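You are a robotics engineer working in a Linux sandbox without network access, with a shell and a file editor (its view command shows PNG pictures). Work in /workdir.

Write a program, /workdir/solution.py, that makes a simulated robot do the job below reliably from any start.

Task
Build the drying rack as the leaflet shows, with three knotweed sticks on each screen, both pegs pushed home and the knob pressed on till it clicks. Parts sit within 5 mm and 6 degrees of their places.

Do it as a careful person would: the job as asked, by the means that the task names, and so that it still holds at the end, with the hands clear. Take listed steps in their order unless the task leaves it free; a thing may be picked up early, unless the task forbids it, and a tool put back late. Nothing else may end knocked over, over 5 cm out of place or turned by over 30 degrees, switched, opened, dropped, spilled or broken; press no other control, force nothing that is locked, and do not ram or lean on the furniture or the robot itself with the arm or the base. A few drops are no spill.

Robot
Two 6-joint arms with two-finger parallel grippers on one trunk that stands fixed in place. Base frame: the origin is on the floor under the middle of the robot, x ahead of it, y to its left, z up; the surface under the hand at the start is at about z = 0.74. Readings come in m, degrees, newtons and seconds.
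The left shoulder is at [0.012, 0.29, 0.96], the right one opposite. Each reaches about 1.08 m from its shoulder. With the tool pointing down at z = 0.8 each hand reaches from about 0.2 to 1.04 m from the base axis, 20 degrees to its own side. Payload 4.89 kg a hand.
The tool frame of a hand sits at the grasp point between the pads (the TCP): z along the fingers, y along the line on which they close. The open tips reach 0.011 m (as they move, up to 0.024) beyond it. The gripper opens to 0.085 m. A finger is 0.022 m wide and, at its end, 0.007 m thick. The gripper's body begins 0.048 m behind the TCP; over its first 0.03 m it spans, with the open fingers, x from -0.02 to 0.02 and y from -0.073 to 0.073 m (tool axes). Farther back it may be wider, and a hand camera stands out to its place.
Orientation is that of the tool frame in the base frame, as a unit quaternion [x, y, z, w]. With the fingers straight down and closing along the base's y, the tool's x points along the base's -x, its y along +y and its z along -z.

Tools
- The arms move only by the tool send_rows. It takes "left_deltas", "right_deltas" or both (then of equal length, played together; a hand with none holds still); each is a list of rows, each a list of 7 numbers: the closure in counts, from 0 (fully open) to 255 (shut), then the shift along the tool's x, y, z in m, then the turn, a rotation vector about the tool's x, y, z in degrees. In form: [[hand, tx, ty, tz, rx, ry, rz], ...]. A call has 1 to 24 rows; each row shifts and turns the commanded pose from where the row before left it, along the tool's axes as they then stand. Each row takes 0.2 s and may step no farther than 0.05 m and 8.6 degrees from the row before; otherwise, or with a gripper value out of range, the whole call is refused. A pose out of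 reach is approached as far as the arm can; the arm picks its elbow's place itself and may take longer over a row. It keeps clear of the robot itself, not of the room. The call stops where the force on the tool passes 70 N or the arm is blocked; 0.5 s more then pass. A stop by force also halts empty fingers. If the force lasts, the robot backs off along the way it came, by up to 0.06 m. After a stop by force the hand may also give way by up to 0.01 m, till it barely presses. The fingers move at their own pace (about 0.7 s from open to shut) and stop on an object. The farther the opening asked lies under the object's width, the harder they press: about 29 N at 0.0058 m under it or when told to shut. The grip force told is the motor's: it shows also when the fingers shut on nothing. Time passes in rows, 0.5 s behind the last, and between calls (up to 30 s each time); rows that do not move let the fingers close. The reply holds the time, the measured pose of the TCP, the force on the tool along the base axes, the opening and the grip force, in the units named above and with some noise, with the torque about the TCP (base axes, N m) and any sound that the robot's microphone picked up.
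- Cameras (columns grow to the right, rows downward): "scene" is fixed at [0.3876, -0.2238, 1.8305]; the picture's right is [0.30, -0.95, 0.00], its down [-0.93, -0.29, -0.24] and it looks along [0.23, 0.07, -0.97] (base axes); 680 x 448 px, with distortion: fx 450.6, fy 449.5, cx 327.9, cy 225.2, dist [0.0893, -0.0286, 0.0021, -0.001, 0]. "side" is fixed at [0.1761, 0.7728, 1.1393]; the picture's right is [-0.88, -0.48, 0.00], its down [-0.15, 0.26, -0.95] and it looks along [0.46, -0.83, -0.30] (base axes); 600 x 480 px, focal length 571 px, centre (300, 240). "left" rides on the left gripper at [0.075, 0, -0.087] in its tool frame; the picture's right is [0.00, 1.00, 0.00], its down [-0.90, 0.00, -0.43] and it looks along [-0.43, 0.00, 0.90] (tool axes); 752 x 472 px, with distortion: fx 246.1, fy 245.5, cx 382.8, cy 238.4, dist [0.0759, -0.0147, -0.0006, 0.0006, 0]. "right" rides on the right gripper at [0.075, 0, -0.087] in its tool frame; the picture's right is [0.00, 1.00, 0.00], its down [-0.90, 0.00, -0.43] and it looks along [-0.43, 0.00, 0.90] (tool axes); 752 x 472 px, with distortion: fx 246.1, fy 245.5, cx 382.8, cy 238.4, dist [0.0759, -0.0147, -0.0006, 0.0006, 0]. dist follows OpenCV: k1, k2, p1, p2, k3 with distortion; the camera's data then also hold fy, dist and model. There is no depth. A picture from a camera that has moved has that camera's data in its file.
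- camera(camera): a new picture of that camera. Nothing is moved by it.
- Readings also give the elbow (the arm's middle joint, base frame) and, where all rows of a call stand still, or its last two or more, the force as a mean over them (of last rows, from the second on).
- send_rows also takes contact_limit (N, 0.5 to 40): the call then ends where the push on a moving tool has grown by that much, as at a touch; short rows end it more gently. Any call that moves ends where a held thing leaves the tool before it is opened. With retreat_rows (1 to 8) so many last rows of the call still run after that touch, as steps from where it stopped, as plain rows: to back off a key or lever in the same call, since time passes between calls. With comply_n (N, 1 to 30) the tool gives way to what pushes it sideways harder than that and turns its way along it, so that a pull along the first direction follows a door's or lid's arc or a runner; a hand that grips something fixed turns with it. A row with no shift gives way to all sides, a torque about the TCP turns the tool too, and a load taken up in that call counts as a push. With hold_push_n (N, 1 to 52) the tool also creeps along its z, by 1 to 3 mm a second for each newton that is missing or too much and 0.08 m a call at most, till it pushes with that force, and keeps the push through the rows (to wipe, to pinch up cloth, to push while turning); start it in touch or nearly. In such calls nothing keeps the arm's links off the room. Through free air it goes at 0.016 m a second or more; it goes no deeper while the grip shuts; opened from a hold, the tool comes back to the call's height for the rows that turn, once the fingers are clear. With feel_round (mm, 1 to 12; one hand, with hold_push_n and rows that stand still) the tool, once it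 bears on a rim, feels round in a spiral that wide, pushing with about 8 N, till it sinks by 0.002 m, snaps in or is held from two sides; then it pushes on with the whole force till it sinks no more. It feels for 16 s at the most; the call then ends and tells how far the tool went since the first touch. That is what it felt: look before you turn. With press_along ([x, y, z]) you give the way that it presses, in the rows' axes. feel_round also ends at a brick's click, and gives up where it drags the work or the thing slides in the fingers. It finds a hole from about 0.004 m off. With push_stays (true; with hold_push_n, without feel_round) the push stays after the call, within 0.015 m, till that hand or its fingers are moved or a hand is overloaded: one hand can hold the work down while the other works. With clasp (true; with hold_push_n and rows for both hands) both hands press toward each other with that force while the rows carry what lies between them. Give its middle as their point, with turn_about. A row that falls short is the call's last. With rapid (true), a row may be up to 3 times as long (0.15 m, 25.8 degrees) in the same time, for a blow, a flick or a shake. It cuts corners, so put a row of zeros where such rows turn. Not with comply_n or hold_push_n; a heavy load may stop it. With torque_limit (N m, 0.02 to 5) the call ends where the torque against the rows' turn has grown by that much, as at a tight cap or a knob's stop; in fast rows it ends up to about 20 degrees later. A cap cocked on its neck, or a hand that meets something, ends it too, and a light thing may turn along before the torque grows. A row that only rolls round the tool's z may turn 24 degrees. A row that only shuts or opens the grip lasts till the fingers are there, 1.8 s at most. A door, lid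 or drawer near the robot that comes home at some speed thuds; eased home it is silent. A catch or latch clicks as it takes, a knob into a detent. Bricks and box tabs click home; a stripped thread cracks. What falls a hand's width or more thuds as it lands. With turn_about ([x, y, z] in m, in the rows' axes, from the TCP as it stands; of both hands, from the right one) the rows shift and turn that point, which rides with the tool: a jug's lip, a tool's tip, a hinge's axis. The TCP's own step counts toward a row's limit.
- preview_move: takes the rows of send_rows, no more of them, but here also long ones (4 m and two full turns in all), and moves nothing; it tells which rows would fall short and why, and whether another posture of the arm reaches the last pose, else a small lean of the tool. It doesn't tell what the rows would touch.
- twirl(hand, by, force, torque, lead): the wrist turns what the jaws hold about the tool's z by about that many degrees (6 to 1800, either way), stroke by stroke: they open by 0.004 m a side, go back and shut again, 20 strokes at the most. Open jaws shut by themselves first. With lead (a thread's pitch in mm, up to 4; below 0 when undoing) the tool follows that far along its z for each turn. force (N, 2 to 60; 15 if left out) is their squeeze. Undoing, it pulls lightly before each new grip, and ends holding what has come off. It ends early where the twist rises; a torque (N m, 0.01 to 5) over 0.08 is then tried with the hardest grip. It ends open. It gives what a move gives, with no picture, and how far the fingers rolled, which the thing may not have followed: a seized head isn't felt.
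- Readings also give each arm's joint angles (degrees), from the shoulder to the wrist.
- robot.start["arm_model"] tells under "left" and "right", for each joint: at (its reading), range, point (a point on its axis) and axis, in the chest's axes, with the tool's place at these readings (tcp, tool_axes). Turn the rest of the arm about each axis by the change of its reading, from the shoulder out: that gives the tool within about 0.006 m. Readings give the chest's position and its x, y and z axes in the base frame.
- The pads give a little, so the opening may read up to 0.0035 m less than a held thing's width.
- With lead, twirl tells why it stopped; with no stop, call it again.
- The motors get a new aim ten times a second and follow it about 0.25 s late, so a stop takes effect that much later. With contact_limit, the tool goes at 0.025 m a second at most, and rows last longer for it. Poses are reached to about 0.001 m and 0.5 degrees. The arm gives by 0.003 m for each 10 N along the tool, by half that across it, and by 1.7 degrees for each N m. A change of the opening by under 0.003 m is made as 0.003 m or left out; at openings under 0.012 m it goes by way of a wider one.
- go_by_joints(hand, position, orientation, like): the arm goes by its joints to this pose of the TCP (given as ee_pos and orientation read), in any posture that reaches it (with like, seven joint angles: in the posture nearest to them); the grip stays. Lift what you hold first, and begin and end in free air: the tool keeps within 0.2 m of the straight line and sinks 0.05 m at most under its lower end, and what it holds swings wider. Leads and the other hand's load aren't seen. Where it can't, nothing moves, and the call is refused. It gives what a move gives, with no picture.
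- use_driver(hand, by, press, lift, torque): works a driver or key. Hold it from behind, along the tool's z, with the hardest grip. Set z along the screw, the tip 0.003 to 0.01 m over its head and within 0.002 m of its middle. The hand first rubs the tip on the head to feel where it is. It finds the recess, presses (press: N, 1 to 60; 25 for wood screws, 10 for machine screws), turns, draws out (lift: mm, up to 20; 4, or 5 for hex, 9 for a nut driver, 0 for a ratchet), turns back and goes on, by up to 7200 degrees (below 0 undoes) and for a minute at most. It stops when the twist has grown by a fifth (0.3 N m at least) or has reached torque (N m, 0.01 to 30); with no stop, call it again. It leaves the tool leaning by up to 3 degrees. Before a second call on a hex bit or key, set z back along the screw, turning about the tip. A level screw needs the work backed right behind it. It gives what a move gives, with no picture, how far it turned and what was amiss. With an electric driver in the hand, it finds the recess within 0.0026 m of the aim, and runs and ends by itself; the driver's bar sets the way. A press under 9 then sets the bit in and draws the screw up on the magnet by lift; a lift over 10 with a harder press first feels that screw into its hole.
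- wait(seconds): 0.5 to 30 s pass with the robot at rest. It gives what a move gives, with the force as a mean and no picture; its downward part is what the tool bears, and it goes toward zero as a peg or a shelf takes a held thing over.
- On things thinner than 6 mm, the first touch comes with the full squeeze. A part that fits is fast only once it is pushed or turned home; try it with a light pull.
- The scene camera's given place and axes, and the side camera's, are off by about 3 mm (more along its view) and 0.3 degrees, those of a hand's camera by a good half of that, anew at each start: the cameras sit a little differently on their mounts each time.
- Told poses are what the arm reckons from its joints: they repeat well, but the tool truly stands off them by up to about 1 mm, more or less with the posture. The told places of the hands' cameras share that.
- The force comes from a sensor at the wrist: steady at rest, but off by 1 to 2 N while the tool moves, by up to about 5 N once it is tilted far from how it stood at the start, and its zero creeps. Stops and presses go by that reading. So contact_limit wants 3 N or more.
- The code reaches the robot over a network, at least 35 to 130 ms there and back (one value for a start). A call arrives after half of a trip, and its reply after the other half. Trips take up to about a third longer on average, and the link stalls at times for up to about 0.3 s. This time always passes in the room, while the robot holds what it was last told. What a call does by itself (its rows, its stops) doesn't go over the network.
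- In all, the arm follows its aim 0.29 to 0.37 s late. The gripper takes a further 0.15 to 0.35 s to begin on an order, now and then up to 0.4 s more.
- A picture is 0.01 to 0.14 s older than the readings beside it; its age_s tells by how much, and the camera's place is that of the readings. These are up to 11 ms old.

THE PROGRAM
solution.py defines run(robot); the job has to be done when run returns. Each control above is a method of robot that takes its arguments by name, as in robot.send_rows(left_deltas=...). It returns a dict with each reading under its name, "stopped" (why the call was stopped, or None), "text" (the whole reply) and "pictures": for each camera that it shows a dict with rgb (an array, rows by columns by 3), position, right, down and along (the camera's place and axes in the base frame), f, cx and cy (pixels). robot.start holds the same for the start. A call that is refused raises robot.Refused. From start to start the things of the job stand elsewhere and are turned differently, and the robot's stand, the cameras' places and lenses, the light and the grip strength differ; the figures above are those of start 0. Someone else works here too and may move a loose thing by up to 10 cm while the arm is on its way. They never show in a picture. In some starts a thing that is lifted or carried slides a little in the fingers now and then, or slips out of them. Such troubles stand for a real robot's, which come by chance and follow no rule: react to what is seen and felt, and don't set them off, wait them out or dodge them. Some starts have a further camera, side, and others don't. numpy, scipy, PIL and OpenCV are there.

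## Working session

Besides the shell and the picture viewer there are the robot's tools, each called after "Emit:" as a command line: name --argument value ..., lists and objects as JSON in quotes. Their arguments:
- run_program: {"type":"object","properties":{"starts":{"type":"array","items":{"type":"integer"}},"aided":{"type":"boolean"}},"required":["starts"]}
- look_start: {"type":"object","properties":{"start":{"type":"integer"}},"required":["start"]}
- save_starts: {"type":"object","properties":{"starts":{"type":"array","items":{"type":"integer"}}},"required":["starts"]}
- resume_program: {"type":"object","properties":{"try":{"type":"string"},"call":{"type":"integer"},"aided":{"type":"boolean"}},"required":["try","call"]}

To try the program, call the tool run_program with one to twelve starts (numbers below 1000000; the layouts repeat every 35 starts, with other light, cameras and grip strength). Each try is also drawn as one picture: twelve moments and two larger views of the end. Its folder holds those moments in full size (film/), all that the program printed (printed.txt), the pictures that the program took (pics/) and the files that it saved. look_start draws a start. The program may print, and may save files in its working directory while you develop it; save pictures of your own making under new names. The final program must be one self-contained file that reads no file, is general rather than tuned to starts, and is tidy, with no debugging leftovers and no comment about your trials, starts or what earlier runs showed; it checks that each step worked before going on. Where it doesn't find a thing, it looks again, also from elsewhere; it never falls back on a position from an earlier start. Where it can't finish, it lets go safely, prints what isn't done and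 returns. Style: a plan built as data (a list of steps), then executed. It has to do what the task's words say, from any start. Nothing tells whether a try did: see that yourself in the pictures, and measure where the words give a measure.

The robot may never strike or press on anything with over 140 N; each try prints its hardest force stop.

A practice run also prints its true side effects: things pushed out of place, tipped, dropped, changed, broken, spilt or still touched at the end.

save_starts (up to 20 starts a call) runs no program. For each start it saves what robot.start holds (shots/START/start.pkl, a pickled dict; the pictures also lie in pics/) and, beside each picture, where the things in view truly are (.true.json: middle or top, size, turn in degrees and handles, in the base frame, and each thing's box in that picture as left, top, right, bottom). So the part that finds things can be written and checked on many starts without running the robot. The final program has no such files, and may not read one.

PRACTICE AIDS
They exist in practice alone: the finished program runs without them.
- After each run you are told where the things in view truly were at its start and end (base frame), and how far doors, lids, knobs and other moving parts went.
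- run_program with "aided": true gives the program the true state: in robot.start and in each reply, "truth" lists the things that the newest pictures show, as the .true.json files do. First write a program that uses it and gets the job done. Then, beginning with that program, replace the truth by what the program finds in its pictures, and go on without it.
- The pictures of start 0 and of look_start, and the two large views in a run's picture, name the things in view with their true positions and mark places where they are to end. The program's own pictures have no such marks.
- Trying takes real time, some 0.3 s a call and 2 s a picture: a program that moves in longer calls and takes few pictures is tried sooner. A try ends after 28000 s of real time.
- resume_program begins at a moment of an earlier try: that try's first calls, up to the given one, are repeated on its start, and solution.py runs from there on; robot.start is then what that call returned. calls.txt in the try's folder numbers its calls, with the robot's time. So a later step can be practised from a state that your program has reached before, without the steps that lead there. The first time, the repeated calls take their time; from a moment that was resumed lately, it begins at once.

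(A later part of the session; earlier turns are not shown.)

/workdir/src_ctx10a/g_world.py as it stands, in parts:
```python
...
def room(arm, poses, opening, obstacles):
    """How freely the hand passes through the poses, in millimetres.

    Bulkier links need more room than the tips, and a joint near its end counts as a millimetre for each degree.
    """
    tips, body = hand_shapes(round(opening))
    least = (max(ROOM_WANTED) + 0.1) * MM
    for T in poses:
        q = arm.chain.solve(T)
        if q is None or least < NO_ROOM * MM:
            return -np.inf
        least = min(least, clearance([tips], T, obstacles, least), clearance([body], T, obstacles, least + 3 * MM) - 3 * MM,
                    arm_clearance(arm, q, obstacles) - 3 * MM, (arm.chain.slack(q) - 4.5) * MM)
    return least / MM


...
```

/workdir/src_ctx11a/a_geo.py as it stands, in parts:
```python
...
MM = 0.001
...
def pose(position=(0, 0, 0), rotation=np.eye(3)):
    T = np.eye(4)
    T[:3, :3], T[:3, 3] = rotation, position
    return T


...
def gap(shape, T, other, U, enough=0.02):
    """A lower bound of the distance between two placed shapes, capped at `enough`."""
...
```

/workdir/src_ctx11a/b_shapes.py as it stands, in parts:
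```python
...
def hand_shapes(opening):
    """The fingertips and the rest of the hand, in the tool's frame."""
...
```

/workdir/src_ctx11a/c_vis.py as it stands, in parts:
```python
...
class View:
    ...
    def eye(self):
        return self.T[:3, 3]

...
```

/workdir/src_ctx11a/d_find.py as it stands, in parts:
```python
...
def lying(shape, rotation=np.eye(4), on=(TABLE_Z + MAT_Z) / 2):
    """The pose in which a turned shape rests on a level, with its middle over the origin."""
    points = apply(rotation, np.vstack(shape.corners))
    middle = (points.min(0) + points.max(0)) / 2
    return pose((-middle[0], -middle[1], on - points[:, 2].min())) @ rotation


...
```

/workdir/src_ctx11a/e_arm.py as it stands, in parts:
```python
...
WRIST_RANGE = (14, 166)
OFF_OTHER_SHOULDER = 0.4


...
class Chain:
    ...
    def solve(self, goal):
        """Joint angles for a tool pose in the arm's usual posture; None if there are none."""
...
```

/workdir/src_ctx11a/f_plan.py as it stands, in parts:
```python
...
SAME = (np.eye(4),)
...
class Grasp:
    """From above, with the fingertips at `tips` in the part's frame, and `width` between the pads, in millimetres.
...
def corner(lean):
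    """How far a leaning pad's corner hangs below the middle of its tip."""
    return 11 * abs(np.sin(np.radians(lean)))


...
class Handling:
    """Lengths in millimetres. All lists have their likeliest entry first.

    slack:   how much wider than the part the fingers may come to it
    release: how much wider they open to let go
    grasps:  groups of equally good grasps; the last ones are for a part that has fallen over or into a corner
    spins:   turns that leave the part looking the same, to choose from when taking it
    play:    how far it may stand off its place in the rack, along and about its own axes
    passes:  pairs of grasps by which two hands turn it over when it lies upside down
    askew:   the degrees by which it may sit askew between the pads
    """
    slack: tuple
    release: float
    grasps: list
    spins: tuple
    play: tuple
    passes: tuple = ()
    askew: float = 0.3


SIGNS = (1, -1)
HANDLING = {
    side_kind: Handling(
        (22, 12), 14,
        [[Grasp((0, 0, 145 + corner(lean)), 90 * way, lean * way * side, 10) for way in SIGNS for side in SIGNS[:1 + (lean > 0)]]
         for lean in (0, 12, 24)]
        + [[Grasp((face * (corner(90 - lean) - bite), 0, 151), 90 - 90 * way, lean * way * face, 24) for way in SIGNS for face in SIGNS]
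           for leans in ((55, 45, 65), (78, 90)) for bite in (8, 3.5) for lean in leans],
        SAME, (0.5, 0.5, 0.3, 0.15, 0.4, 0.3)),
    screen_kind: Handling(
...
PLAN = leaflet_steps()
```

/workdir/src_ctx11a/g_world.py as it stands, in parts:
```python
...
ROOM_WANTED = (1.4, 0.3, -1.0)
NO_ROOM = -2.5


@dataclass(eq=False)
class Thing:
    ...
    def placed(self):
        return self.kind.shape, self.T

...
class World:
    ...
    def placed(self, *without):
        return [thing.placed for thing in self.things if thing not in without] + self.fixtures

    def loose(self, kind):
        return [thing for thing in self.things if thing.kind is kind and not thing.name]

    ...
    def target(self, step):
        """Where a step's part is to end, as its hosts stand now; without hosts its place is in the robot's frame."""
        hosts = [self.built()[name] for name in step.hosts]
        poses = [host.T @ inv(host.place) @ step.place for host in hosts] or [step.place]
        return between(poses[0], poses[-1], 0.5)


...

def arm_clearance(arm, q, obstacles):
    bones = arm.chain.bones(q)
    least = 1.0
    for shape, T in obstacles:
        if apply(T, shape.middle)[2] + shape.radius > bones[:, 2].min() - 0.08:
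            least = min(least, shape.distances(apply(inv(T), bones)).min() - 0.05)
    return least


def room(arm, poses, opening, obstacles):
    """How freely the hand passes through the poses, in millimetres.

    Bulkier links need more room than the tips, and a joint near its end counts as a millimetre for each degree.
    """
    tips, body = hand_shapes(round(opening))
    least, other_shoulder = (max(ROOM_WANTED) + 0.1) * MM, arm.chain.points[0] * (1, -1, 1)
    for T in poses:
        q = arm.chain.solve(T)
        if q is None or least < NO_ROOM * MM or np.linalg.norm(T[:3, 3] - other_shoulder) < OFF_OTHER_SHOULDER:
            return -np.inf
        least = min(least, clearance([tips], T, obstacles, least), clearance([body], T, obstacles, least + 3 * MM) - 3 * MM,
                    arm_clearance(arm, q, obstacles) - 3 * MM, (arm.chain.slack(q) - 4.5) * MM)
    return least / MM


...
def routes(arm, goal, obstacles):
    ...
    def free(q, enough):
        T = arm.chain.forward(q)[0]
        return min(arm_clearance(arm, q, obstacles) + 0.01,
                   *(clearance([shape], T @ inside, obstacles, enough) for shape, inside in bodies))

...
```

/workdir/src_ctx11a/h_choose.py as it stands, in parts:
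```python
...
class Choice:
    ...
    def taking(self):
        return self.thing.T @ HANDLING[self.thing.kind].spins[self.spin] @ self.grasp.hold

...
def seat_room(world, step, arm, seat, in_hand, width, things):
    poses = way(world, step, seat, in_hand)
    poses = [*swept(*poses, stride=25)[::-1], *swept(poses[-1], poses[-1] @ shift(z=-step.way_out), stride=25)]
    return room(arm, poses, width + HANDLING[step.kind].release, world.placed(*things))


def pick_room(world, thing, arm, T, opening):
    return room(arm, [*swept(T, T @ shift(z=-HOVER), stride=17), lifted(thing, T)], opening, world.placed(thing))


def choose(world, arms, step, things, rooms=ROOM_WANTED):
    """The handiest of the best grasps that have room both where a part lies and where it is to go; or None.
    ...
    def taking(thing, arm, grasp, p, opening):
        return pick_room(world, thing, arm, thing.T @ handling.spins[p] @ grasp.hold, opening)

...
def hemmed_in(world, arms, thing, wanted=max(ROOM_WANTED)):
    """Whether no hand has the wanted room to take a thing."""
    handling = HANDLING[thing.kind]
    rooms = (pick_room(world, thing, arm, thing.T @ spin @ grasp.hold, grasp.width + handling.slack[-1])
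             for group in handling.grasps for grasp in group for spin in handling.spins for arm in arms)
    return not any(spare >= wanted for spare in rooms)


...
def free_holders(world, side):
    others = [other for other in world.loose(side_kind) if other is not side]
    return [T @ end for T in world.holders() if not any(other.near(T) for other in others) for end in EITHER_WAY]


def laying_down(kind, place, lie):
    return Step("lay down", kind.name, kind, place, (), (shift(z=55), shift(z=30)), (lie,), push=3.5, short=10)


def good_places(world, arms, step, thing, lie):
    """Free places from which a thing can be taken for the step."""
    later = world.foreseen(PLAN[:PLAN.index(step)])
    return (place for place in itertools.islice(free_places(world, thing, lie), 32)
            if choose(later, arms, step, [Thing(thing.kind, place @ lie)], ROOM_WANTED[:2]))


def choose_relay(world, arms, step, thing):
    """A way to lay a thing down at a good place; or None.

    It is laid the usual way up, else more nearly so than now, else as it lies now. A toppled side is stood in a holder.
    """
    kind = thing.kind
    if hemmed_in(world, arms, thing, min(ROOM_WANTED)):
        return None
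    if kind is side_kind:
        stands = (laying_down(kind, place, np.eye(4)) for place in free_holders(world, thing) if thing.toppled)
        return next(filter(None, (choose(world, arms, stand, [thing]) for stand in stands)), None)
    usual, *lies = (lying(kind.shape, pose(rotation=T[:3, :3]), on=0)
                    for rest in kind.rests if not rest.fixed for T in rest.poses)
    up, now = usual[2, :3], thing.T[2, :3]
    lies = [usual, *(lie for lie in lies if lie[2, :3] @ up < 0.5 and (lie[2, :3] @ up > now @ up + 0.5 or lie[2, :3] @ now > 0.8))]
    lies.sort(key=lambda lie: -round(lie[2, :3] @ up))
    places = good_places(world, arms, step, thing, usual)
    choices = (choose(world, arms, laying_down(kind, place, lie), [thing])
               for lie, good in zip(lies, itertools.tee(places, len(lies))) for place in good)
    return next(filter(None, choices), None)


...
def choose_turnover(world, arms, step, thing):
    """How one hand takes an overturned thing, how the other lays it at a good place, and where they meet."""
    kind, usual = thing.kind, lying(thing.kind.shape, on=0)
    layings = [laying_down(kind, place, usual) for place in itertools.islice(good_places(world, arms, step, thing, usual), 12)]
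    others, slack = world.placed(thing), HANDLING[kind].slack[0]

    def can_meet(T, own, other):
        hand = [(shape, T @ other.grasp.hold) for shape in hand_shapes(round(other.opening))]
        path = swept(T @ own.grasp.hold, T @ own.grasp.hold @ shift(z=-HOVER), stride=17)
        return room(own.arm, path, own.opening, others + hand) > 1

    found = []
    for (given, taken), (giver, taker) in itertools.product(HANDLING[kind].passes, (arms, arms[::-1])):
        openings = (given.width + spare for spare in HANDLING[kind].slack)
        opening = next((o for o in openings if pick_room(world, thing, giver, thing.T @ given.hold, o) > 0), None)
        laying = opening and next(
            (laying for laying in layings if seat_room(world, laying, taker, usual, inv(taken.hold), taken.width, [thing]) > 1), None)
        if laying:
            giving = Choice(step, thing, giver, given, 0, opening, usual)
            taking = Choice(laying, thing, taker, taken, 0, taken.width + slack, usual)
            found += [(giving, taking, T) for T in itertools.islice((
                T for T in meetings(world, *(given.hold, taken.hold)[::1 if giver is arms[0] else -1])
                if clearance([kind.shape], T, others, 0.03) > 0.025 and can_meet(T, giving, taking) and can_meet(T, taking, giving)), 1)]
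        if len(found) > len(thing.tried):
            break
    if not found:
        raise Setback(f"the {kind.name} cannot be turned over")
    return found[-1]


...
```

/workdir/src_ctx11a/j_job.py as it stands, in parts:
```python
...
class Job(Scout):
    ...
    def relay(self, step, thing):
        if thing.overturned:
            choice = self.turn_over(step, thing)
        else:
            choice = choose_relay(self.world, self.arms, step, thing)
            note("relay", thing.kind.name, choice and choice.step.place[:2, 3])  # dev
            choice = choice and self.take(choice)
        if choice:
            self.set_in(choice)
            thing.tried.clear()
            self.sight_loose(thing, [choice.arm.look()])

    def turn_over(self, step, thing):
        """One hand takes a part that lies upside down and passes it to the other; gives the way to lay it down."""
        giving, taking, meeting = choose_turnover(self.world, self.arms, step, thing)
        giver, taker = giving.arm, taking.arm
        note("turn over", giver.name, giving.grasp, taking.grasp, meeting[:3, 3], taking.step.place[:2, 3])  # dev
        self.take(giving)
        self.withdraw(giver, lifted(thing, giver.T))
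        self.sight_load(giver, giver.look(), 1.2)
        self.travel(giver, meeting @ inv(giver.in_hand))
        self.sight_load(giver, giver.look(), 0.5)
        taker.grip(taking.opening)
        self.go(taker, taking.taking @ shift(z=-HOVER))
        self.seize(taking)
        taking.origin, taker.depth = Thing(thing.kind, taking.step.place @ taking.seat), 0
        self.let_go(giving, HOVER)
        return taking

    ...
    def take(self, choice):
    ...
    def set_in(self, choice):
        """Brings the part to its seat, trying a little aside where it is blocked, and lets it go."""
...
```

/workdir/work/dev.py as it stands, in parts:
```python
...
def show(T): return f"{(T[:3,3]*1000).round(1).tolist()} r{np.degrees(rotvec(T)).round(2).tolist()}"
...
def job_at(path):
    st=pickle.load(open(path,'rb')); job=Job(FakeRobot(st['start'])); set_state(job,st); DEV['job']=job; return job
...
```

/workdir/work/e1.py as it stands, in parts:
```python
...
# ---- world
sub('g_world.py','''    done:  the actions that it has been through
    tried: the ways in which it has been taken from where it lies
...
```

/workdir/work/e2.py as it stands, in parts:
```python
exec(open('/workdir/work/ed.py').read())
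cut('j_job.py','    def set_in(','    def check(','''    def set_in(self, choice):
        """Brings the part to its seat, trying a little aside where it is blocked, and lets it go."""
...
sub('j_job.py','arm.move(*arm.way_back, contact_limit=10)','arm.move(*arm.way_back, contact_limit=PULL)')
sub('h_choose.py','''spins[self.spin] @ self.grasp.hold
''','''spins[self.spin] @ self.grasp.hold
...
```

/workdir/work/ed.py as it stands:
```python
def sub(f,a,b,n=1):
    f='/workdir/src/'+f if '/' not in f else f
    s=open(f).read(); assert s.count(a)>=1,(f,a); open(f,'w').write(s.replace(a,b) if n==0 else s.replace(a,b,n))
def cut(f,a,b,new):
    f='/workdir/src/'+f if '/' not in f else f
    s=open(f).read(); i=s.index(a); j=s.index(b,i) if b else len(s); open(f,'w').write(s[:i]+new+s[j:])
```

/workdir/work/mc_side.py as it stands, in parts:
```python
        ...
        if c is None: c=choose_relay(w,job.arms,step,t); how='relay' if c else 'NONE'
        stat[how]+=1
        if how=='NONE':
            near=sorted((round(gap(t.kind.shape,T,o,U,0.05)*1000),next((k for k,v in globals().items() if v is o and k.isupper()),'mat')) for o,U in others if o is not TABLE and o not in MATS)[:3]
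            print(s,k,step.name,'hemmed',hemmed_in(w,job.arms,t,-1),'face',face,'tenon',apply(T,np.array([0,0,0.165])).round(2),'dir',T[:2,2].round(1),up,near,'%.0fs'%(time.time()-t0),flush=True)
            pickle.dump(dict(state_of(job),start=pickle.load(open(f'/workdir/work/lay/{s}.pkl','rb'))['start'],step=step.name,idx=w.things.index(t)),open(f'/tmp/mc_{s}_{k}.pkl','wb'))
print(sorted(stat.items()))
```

View /workdir/work/m.png

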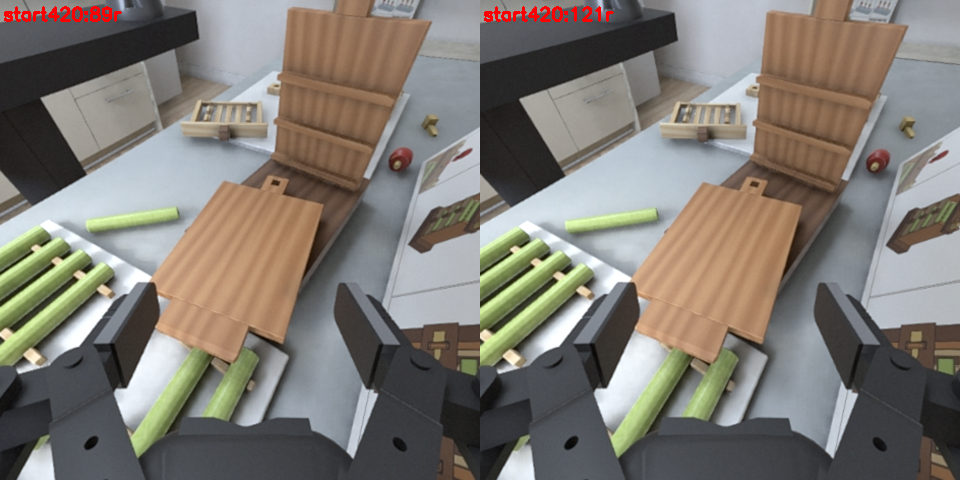

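```bash
cd /workdir; python - <<'E'
exec(open('/workdir/work/ed.py').read())
sub('g_world.py','''    least, other_shoulder = (max(ROOM_WANTED) + 0.1) * MM, arm.chain.points[0] * (1, -1, 1)
    for T in poses:
        q = arm.chain.solve(T)
        if q is None or least < NO_ROOM * MM or np.linalg.norm(T[:3, 3] - other_shoulder) < OFF_OTHER_SHOULDER:''','''    least = (max(ROOM_WANTED) + 0.1) * MM
    for T in poses:
        q = arm.chain.solve(T)
        if q is None or least < NO_ROOM * MM:''')
sub('g_world.py','''def arm_clearance(arm, q, obstacles):
    bones = arm.chain.bones(q)
    least = 1.0
''','''def arm_clearance(arm, q, tool, obstacles):
    bones = arm.chain.bones(q)
    least = np.linalg.norm(tool[:3, 3] - arm.chain.points[0] * (1, -1, 1)) - OFF_OTHER_SHOULDER
''')
sub('g_world.py','arm_clearance(arm, q, obstacles) - 3 * MM','arm_clearance(arm, q, T, obstacles) - 3 * MM')
sub('g_world.py','arm_clearance(arm, q, obstacles) + 0.01','arm_clearance(arm, q, T, obstacles) + 0.01')
sub('e_arm.py','OFF_OTHER_SHOULDER = 0.4\n','')
sub('g_world.py','NO_ROOM = -2.5\n','NO_ROOM = -2.5\nOFF_OTHER_SHOULDER = 0.38\n')
sub('f_plan.py','''        SAME, (0.5, 0.5, 0.3, 0.15, 0.4, 0.3)),''','''        SAME, (0.5, 0.5, 0.3, 0.15, 0.4, 0.3),
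        tuple((Grasp((face * (corner(90 - lean) - bite), 0, -13), 90 - 90 * way, lean * way * face, 60), Grasp((0, 0, 145), camera, 0, 10))
              for bite in (8, 3.5) for lean in (90, 105, 75) for way in SIGNS for face in SIGNS for camera in (90, -90))),''')
sub('f_plan.py','two hands turn it over when it lies upside down','two hands right it when it lies upside down or has toppled')
sub('h_choose.py','''    """Free places from which a thing can be taken for the step."""
''','''    """Free places from which a thing can be taken for the step."""
    if thing.kind is side_kind:
        return iter(free_holders(world, thing))
''')
sub('h_choose.py','''    if kind is side_kind:
        stands = (laying_down(kind, place, np.eye(4)) for place in free_holders(world, thing) if thing.toppled)
        return next(filter(None, (choose(world, arms, stand, [thing]) for stand in stands)), None)
    usual, *lies = (lying(kind.shape, pose(rotation=T[:3, :3]), on=0)
                    for rest in kind.rests if not rest.fixed for T in rest.poses)
''','''    usual, *lies = SAME if kind is side_kind else (
        lying(kind.shape, pose(rotation=T[:3, :3]), on=0) for rest in kind.rests if not rest.fixed for T in rest.poses)
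''')
sub('h_choose.py','''    if hemmed_in(world, arms, thing, min(ROOM_WANTED)):
        return None
    usual''','''    if hemmed_in(world, arms, thing, min(ROOM_WANTED)) or kind is side_kind and not thing.toppled:
        return None
    usual''')
sub('h_choose.py','''    kind, usual = thing.kind, lying(thing.kind.shape, on=0)
''','''    kind, usual = thing.kind, np.eye(4) if thing.toppled else lying(thing.kind.shape, on=0)
''')
sub('h_choose.py','takes an overturned thing','takes an overturned or toppled thing')
cut('j_job.py','''        if thing.overturned:
            choice = self.turn_over''','''        if choice:
            self.set_in(choice)
            thing.tried''','''        choice = not thing.overturned and choose_relay(self.world, self.arms, step, thing)
        note("relay", thing.kind.name, choice and choice.step.place[:2, 3])  # dev
        if choice:
            self.take(choice)
        elif thing.overturned or thing.toppled:
            choice = self.turn_over(step, thing)
''')
sub('j_job.py','takes a part that lies upside down and passes','takes a part that lies the wrong way up and passes')
E
sed -n '/def relay/,/def turn_over/p' src/j_job.py
python - <<'E'
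import re
s=open('/workdir/work/mc_side.py').read()
s=s.replace("        stat[how]+=1","""        if how=='NONE':
            try: choose_turnover(w,job.arms,step,t); how='pass'
            except Setback: pass
        stat[how]+=1""")
open('/workdir/work/mc_side.py','w').write(s)
E
work/two.sh mc_side.py 6; python - <<'E'
exec(open('/workdir/work/dev.py').read())
note=lambda *a:None
job=job_at('runs/033_start420/state_89.pkl'); w=job.world; t=w.loose(side_kind)[0]; t0=time.time()
g,k,T=choose_turnover(w,job.arms,PLAN[2],t); print(g.arm.name,g.grasp,k.grasp,show(T),show(k.step.place),time.time()-t0)
E
```

```text
    def relay(self, step, thing):
        choice = not thing.overturned and choose_relay(self.world, self.arms, step, thing)
        note("relay", thing.kind.name, choice and choice.step.place[:2, 3])  # dev
        if choice:
            self.take(choice)
        elif thing.overturned or thing.toppled:
            choice = self.turn_over(step, thing)
        if choice:
            self.set_in(choice)
            thing.tried.clear()
            self.sight_loose(thing, [choice.arm.look()])

    def turn_over(self, step, thing):
26 5 second side hemmed False face -90 tenon [ 0.74 -0.44  0.77] dir [0.9 0.4] 27 [(1, 'LEAFLET'), (2, 'STICK'), (5, 'STICK')] 4s
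[('NONE', 1), ('direct', 69), ('pass', 2), ('relay', 30)]
21 2 first side hemmed True face 90 tenon [ 0.86 -0.33  0.78] dir [0.4 0.9] 24 [(-1, 'STICK'), (4, 'LEAFLET'), (4, 'RAIL')] 2s
[('NONE', 1), ('direct', 79), ('relay', 22)]Traceback (most recent call last):
  File "<stdin>", line 4, in <module>
  File "/workdir/src/h_choose.py", line 254, in choose_turnover
    raise Setback(f"the {kind.name} cannot be turned over")
Setback: the side cannot be turned over
```

```bash
cd /workdir; python - <<'E'
exec(open('/workdir/work/dev.py').read())
note=lambda *a:None
job=job_at('runs/033_start420/state_89.pkl'); w=job.world; t=w.loose(side_kind)[0]; arms=job.arms
print(len(free_holders(w,t)))
for given,taken in HANDLING[side_kind].passes[::2]:
    T=t.T@given.hold
    if T[2,2]>0: continue
    print(given.camera,given.lean,given.tips,[[round(pick_room(w,t,a,T,o),1) for o in (82,72)] for a in arms])
for camera in (90,-90):
  taken=Grasp((0,0,145),camera,0,10)
  print([[round(seat_room(w,laying_down(side_kind,p,np.eye(4)),a,np.eye(4),inv(taken.hold),10,[t]),1) for p in free_holders(w,t)] for a in arms])
given=Grasp((-8,0,-13),0,-90,60); T=t.T@given.hold; tips,body=hand_shapes(72)
for o,U in w.placed(t):
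    g=gap(tips,T,o,U,0.02)
    if g<0.005: print(next((k for k,v in globals().items() if v is o and k.isupper()),'mat'),g,U[:3,3])
E
```

```text
4
0 -90 (8.0, 0, -13) [[-inf, -inf], [1.5, 1.5]]
180 90 (8.0, 0, -13) [[-inf, -inf], [1.5, 1.5]]
0 -105 (5.152990503872272, 0, -13) [[-inf, -inf], [1.5, 1.5]]
180 105 (5.152990503872272, 0, -13) [[-inf, -inf], [1.5, 1.5]]
0 -75 (5.152990503872272, 0, -13) [[-inf, -inf], [1.5, 1.5]]
180 75 (5.152990503872272, 0, -13) [[-0.9, -0.9], [1.5, 1.5]]
0 -90 (3.5, 0, -13) [[-inf, -inf], [1.5, 1.5]]
180 90 (3.5, 0, -13) [[-inf, -inf], [1.5, 1.5]]
0 -105 (0.6529905038722719, 0, -13) [[-inf, -inf], [1.5, 1.5]]
180 105 (0.6529905038722719, 0, -13) [[-inf, -inf], [1.5, 1.5]]
0 -75 (0.6529905038722719, 0, -13) [[-inf, -inf], [1.5, 1.5]]
180 75 (0.6529905038722719, 0, -13) [[-inf, -inf], [1.5, 1.5]]
[[-inf, -inf, -inf, -inf], [1.5, 1.5, 1.5, 1.5]]
[[-inf, -inf, -inf, -inf], [1.5, 1.5, 1.5, 1.5]]
```

```bash
cd /workdir; python - <<'E'
exec(open('/workdir/work/ed.py').read())
sub('h_choose.py','''    others, slack = world.placed(thing), HANDLING[kind].slack[0]
''','''    layings = [step] * thing.toppled + layings
    others, slack = world.placed(thing), HANDLING[kind].slack[0]
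''')
sub('j_job.py','taking.step.place @ taking.seat','self.world.target(taking.step) @ taking.seat')
E
python - <<'E'
exec(open('/workdir/work/dev.py').read())
note=lambda *a:None
job=job_at('runs/033_start420/state_89.pkl'); w=job.world; t=w.loose(side_kind)[0]; t0=time.time()
g,k,T=choose_turnover(w,job.arms,PLAN[2],t); print(g.arm.name,g.grasp,k.grasp,show(T),k.step,time.time()-t0)
E
work/two.sh p1.py 2>&1 | tail -3 | cut -c1-200; sed -n 1,30p work/p1.py | cut -c1-160 | head -12; cat work/both.sh
```

```text
2 | r0 [unseen second side] r0 r0 r0~ r0 l0 l0 l0 r0 r0 r0 r0~ [unseen back stick o] r0 l0 l0 r15~ 33s
1 | r0 r0 r0 r0 r0~ r0 r0 r0 r0 r0 l1 r0 r0 [unseen back stick o] r0 l4 r20 r3 34s
2 | r0 [unseen second side] r0 r0 r0~ r0 l0 l0 l0 r0 r0 r0 r0~ [unseen back stick o] r0 l0 l0 r15~ 33s
exec(open('/workdir/work/dev.py').read())
os.chdir('/tmp')
def note(*a): LOG.append(a)
def teleport(arm,T):
    q=arm.chain.solve(T); r=dict(arm.reply); full=np.array(r[f'{arm.name}_joint angles'],float); full[arm.chain.used]=np.degrees(q)
    r[f'{arm.name}_joint angles']=full; r[f'{arm.name}_ee_pos']=T[:3,3]; r[f'{arm.name}_orientation']=Rotation.from_matrix(T[:3,:3]).as_quat(); arm.reply=r
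def opening(arm,w): arm.reply=dict(arm.reply); arm.reply[f'{arm.name}_grip_width']=w/1000
def dump(job,s,tag,**k): pickle.dump(dict(state_of(job),start=pickle.load(open(f'/workdir/work/lay/{s}.pkl','rb'))['start'],**k),open(f'/tmp/{tag}.pkl','wb'))
def play(c):
    t=c.thing; step=c.step; l=LOG[-1]; out.append(f"{c.arm.name[0]}{l[5]}"+{1.4:'',0.3:'~',-1.0:'!'}[l[3]])
    try:
        for a in job.arms:
#!/bin/bash
# both.sh script [layouts...] : runs on two cores
export OMP_NUM_THREADS=1 OPENBLAS_NUM_THREADS=1; sc=$1; shift; L=(${@:-$(seq 0 34)}); n=$(( (${#L[@]}+1)/2 ))
(python /workdir/work/$sc ${L[@]:0:$n} > /tmp/a.txt 2>&1 & python /workdir/work/$sc ${L[@]:$n} > /tmp/b.txt 2>&1; wait); cat /tmp/a.txt /tmp/b.txt | cut -c1-${W:-200}Traceback (most recent call last):
  File "<stdin>", line 4, in <module>
  File "/workdir/src/h_choose.py", line 232, in choose_turnover
    layings = [step] * thing.toppled + layings
              ~~~~~~~^~~~~~~~~~~~~~~
TypeError: can't multiply sequence by non-int of type 'numpy.bool'
```

```bash
cd /workdir; ls; wc -l src/*; cat src/h_choose.py
```

```text
pics
runs
shots
solution.py
src
src_ctx10a
src_ctx11a
src_ctx6
src_ctx7
src_ctx8
src_ctx9
start0
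work
   207 src/a_geo.py
    95 src/b_shapes.py
   288 src/c_vis.py
   268 src/d_find.py
   169 src/e_arm.py
   171 src/f_plan.py
   236 src/g_world.py
   271 src/h_choose.py
   236 src/i_look.py
   346 src/j_job.py
   201 src/z_dev.py
  2488 total


# ---------------------------------------------------------------------------
# Choosing a part, a hand and a grasp
# ---------------------------------------------------------------------------

@dataclass
class Choice:
    """One way to do a step. `origin` is the part as it lay when it was taken."""
    step: Step
    thing: Thing
    arm: Arm
    grasp: Grasp
    spin: int
    opening: float
    seat: np.ndarray
    origin: Thing | None = None

    @property
    def taking(self):
        return self.thing.T @ HANDLING[self.thing.kind].spins[self.spin] @ self.grasp.hold

    def way(self, world):
        return way(world, self.step, self.seat, self.arm.in_hand)


def way(world, step, seat, in_hand):
    """The tool's poses on a part's way in, down to its seat."""
    target = world.target(step)
    return [target @ offset @ seat @ inv(in_hand) for offset in (*step.way_in, np.eye(4))]


def aside(poses, along_pads, across_pads):
    """The tool's poses on a way in, shifted by so many millimetres at right angles to that way."""
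    closing = poses[0][:3, 1]
    along = unit(np.cross(poses[0][:3, 3] - poses[-1][:3, 3], closing))
    return [shift(*(along_pads * along + across_pads * closing)) @ T for T in poses]


def lifted(thing, T):
    """The tool's pose once it has lifted a thing from T; a toppled side may swing down in the fingers."""
    return shift(z=190 if thing.toppled else HOVER) @ T


def seat_room(world, step, arm, seat, in_hand, width, things):
    poses = way(world, step, seat, in_hand)
    poses = [*swept(*poses, stride=25)[::-1], *swept(poses[-1], poses[-1] @ shift(z=-step.way_out), stride=25)]
    return room(arm, poses, width + HANDLING[step.kind].release, world.placed(*things))


def pick_room(world, thing, arm, T, opening):
    return room(arm, [*swept(T, T @ shift(z=-HOVER), stride=17), lifted(thing, T)], opening, world.placed(thing))


def choose(world, arms, step, things, rooms=ROOM_WANTED):
    """The handiest of the best grasps that have room both where a part lies and where it is to go; or None.

    A group of grasps that has been tried twice goes to the back of the queue.
    """
    handling, target = HANDLING[step.kind], world.target(step)
    alone = things if len(things) == 1 else ()
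    tried = [earlier for thing in things for earlier in thing.tried]
    repeats = [sum(earlier.grasp in group for earlier in tried) for group in handling.grasps]
    habits = Counter((earlier.arm, earlier.spin) for earlier in tried)

    @lru_cache(maxsize=None)
    def setting(arm, grasp, s):
        return seat_room(world, step, arm, step.seats[s], inv(grasp.hold), grasp.width, alone)

    @lru_cache(maxsize=None)
    def taking(thing, arm, grasp, p, opening):
        return pick_room(world, thing, arm, thing.T @ handling.spins[p] @ grasp.hold, opening)

    @lru_cache(maxsize=None)
    def options(rank):
        found = []
        for grasp, arm in itertools.product(handling.grasps[rank], arms):
            picks = [(thing, p, arm.chain.solve(thing.T @ spin @ grasp.hold))
                     for thing in things for p, spin in enumerate(handling.spins)]
            picks = [pick for pick in picks if pick[2] is not None]
            for s, seat in enumerate(step.seats if picks else ()):
                last = arm.chain.solve(target @ seat @ grasp.hold)
                found += [(arm.effort(first, last) + 3 * (s // 2) + p // 2 + 5 * habits[arm, p], thing, arm, grasp, p, s)
                          for thing, p, first in picks if last is not None]
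        return sorted(found, key=lambda option: option[0])

    queue = itertools.product(range(len(repeats)), rooms)
    for rank, wanted in sorted(queue, key=lambda pair: repeats[pair[0]] // 2 + 1.5 * (pair[1] < 0)):
        for _, thing, arm, grasp, p, s in options(rank):
            for opening in (grasp.width + slack for slack in handling.slack[-(repeats[rank] % 2):]):
                if taking(thing, arm, grasp, p, opening) >= wanted and setting(arm, grasp, s) >= wanted:
                    note("choice", arm.name, "wanted", wanted, "rank", rank, grasp.camera, grasp.lean, "spin", p, "opening", opening, "seat", s)  # dev
                    return Choice(step, thing, arm, grasp, p, opening, step.seats[s])
    return None


def best_seat(world, choice):
    """A seat that has room for the part as it really sits in the fingers; if at all possible, the same way round."""
    step, arm = choice.step, choice.arm
    seats = sorted([choice.seat, *step.seats], key=lambda seat: apart(seat, choice.seat)[1] > 30)
    rooms = []
    for seat in seats:
        if rooms and max(rooms) > (NO_ROOM if apart(seat, choice.seat)[1] > 30 else 0):
            break
        rooms.append(seat_room(world, step, arm, seat, arm.in_hand, choice.grasp.width, [arm.load]))
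    if max(rooms) < NO_ROOM:
        raise Setback(f"the {step.kind.name} sits badly in the fingers")
    return seats[int(np.argmax(rooms))]


def rest_of(poses, T):
    """What is left of a way for a tool that is on it already; nothing if it is not."""
    path = swept(*poses, stride=4)
    nearest = min(range(len(path) - 1), key=lambda k: apart(path[k], T)[0])
    return path[nearest:] if max(apart(path[nearest], T)) < 7 else []


def way_off(world, step, arm):
    """Poses that bring a part into the open from where it was taken: straight up, or back along its way in."""
    axes, obstacles = world.target(step)[:3, :3], world.placed(arm.load)
    ways = [[lifted(arm.load, arm.T)]]
    if world.in_rack(arm.load):
        ways.insert(0, [pose(axes @ offset[:3, 3]) @ arm.T for offset in step.way_in[::-1]])
    return max(ways, key=lambda poses: min(clearance([arm.load.kind.shape], T @ arm.in_hand, obstacles, -2 * MM)
                                           for T in swept(arm.T, *poses, stride=8)))


def choose_approach(world, arms, target, holds, opening, thing):
    """The first of the holds on a target that an empty hand can come to, and the handiest arm for it."""
    for wanted, hold in itertools.product(ROOM_WANTED, holds):
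        path = swept(target @ hold, target @ hold @ shift(z=-HOVER), stride=17)
        able = [arm for arm in arms if room(arm, path, opening, world.placed(thing)) >= wanted]
        if able:
            return min(able, key=lambda arm: arm.effort(arm.chain.solve(path[0]))), hold
    raise Setback(f"no hand can get at the {thing.kind.name}")


def vantage(world, arm, thing):
    """The tool's pose from which its camera sees most of a thing, and from another side than now."""
    shape, middle = thing.kind.shape, thing.middle
    points = apply(thing.T, shape.points[::1 + len(shape.points) // 60])
    others, options = world.placed(thing), []
    for bearing, tilt, distance in itertools.product(range(0, 360, 30), (20, 40, 60), (230, 350)):
        eye = pose(middle) @ turn(Z, bearing) @ turn(Y, -tilt) @ turn(X, 180) @ turn(Z, 90) @ shift(z=-distance)
        tool = eye @ inv(CAMERA_MOUNT)
        change = np.linalg.norm(np.cross(eye[:3, 2], unit(middle - (arm.T @ CAMERA_MOUNT)[:3, 3])))
        seen = first_hits(eye[:3, 3], points - eye[:3, 3], others) > 0.99
        options.append((seen.mean() + 0.3 * change - 0.001 * apart(arm.T, tool)[1] - 0.005 * distance, tool))
    for _, tool in sorted(options, key=lambda option: -option[0]):
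        if room(arm, [tool, tool @ shift(z=25)], arm.opening, world.placed()) > 0:
            return tool
    raise Setback(f"the {thing.kind.name} cannot be looked at")


def hemmed_in(world, arms, thing, wanted=max(ROOM_WANTED)):
    """Whether no hand has the wanted room to take a thing."""
    handling = HANDLING[thing.kind]
    rooms = (pick_room(world, thing, arm, thing.T @ spin @ grasp.hold, grasp.width + handling.slack[-1])
             for group in handling.grasps for grasp in group for spin in handling.spins for arm in arms)
    return not any(spare >= wanted for spare in rooms)


def free_places(world, thing, lie):
    """Level frames on the mats and between them where a thing has room to lie; the most open ones first."""
    shape, others = thing.kind.shape, world.placed(thing)
    frame, size = world.spread()
    depth, width = size - 0.8 * shape.radius
    grid = itertools.product(np.linspace(-depth, depth, 13), np.linspace(-width, width, 61), [0])
    points = np.vstack([apply(frame, np.array(list(grid))), (*thing.middle[:2], MAT_Z)])
    spare = np.min([other.box_distance(apply(inv(T), points)) - 0.02 * (other is BASE)
                    for other, T in others if other not in (TABLE, *MATS)], 0)
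    while spare.max() > 0.02:
        point = points[spare.argmax()]
        spare[np.linalg.norm(points - point, axis=1) < 0.03] = 0
        on_mat = any((np.abs(apply(inv(T), point)) < mat.high - 0.02)[:2].all() for mat, T in others if mat in MATS)
        for angle in (0, 180, 90, -90, 45, -45, 135, -135):
            place = pose((*point[:2], MAT_Z if on_mat else TABLE_Z), frame[:3, :3]) @ turn(Z, angle)
            if all(gap(shape, shift(z=3) @ place @ lie, other, T) > (2 if other.plain else 8) * MM for other, T in others):
                yield place


def free_holders(world, side):
    others = [other for other in world.loose(side_kind) if other is not side]
    return [T @ end for T in world.holders() if not any(other.near(T) for other in others) for end in EITHER_WAY]


def laying_down(kind, place, lie):
    return Step("lay down", kind.name, kind, place, (), (shift(z=55), shift(z=30)), (lie,), push=3.5, short=10)


def good_places(world, arms, step, thing, lie):
    """Free places from which a thing can be taken for the step."""
    if thing.kind is side_kind:
        return iter(free_holders(world, thing))
    later = world.foreseen(PLAN[:PLAN.index(step)])
    return (place for place in itertools.islice(free_places(world, thing, lie), 32)
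            if choose(later, arms, step, [Thing(thing.kind, place @ lie)], ROOM_WANTED[:2]))


def choose_relay(world, arms, step, thing):
    """A way to lay a thing down at a good place; or None.

    It is laid the usual way up, else more nearly so than now, else as it lies now. A toppled side is stood in a holder.
    """
    kind = thing.kind
    if hemmed_in(world, arms, thing, min(ROOM_WANTED)) or kind is side_kind and not thing.toppled:
        return None
    usual, *lies = SAME if kind is side_kind else (
        lying(kind.shape, pose(rotation=T[:3, :3]), on=0) for rest in kind.rests if not rest.fixed for T in rest.poses)
    up, now = usual[2, :3], thing.T[2, :3]
    lies = [usual, *(lie for lie in lies if lie[2, :3] @ up < 0.5 and (lie[2, :3] @ up > now @ up + 0.5 or lie[2, :3] @ now > 0.8))]
    lies.sort(key=lambda lie: -round(lie[2, :3] @ up))
    places = good_places(world, arms, step, thing, usual)
    choices = (choose(world, arms, laying_down(kind, place, lie), [thing])
               for lie, good in zip(lies, itertools.tee(places, len(lies))) for place in good)
    return next(filter(None, choices), None)


def meetings(world, left, right):
    """Poses of a part above the table at which the left and the right hand, with these holds, lean towards each other."""
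    up, across = -unit(left[:3, 2] + right[:3, 2]), unit(right[:3, 2] - left[:3, 2])
    grips = pose((left[:3, 3] + right[:3, 3]) / 2, np.array([np.cross(across, up), across, up]).T)
    x, y, _ = world.spread()[0][:3, 3]
    for z, swing, dx, dy in itertools.product((0.98, 1.08), (0, 30, -30, 55, -55), (0, -0.08), (0, 0.12, -0.12)):
        yield pose((x + dx, y + dy, z)) @ turn(Z, swing) @ inv(grips)


def choose_turnover(world, arms, step, thing):
    """How one hand takes an overturned or toppled thing, how the other lays it at a good place, and where they meet."""
    kind, usual = thing.kind, np.eye(4) if thing.toppled else lying(thing.kind.shape, on=0)
    layings = [laying_down(kind, place, usual) for place in itertools.islice(good_places(world, arms, step, thing, usual), 12)]
    layings = [step] * thing.toppled + layings
    others, slack = world.placed(thing), HANDLING[kind].slack[0]

    def can_meet(T, own, other):
        hand = [(shape, T @ other.grasp.hold) for shape in hand_shapes(round(other.opening))]
        path = swept(T @ own.grasp.hold, T @ own.grasp.hold @ shift(z=-HOVER), stride=17)
        return room(own.arm, path, own.opening, others + hand) > 1

    found = []
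    for (given, taken), (giver, taker) in itertools.product(HANDLING[kind].passes, (arms, arms[::-1])):
        openings = (given.width + spare for spare in HANDLING[kind].slack)
        opening = next((o for o in openings if pick_room(world, thing, giver, thing.T @ given.hold, o) > 0), None)
        laying = opening and next(
            (laying for laying in layings if seat_room(world, laying, taker, usual, inv(taken.hold), taken.width, [thing]) > 1), None)
        if laying:
            giving = Choice(step, thing, giver, given, 0, opening, usual)
            taking = Choice(laying, thing, taker, taken, 0, taken.width + slack, usual)
            found += [(giving, taking, T) for T in itertools.islice((
                T for T in meetings(world, *(given.hold, taken.hold)[::1 if giver is arms[0] else -1])
                if clearance([kind.shape], T, others, 0.03) > 0.025 and can_meet(T, giving, taking) and can_meet(T, taking, giving)), 1)]
        if len(found) > len(thing.tried):
            break
    if not found:
        raise Setback(f"the {kind.name} cannot be turned over")
    return found[-1]


def choose_return(world, choice):
    """A way to get rid of the part in hand: back where it lay or to a free place; a side goes into a holder."""
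    thing, arm, origin = choice.thing, choice.arm, choice.origin
    lie = lying(thing.kind.shape, pose(rotation=origin.T[:3, :3]), on=0)
    places = free_places(world, thing, lie)
    if thing.kind is side_kind:
        lie, places = np.eye(4), free_holders(world, thing)
    own = [] if origin.raised or origin.toppled else [origin.T @ inv(lie)]
    for place in itertools.chain(own, itertools.islice(places, 48)):
        step = laying_down(thing.kind, place, lie)
        if seat_room(world, step, arm, lie, arm.in_hand, choice.grasp.width, [thing]) > NO_ROOM:
            return replace(choice, step=step, seat=lie)
    raise Setback(f"the {thing.kind.name} cannot be put down")
```

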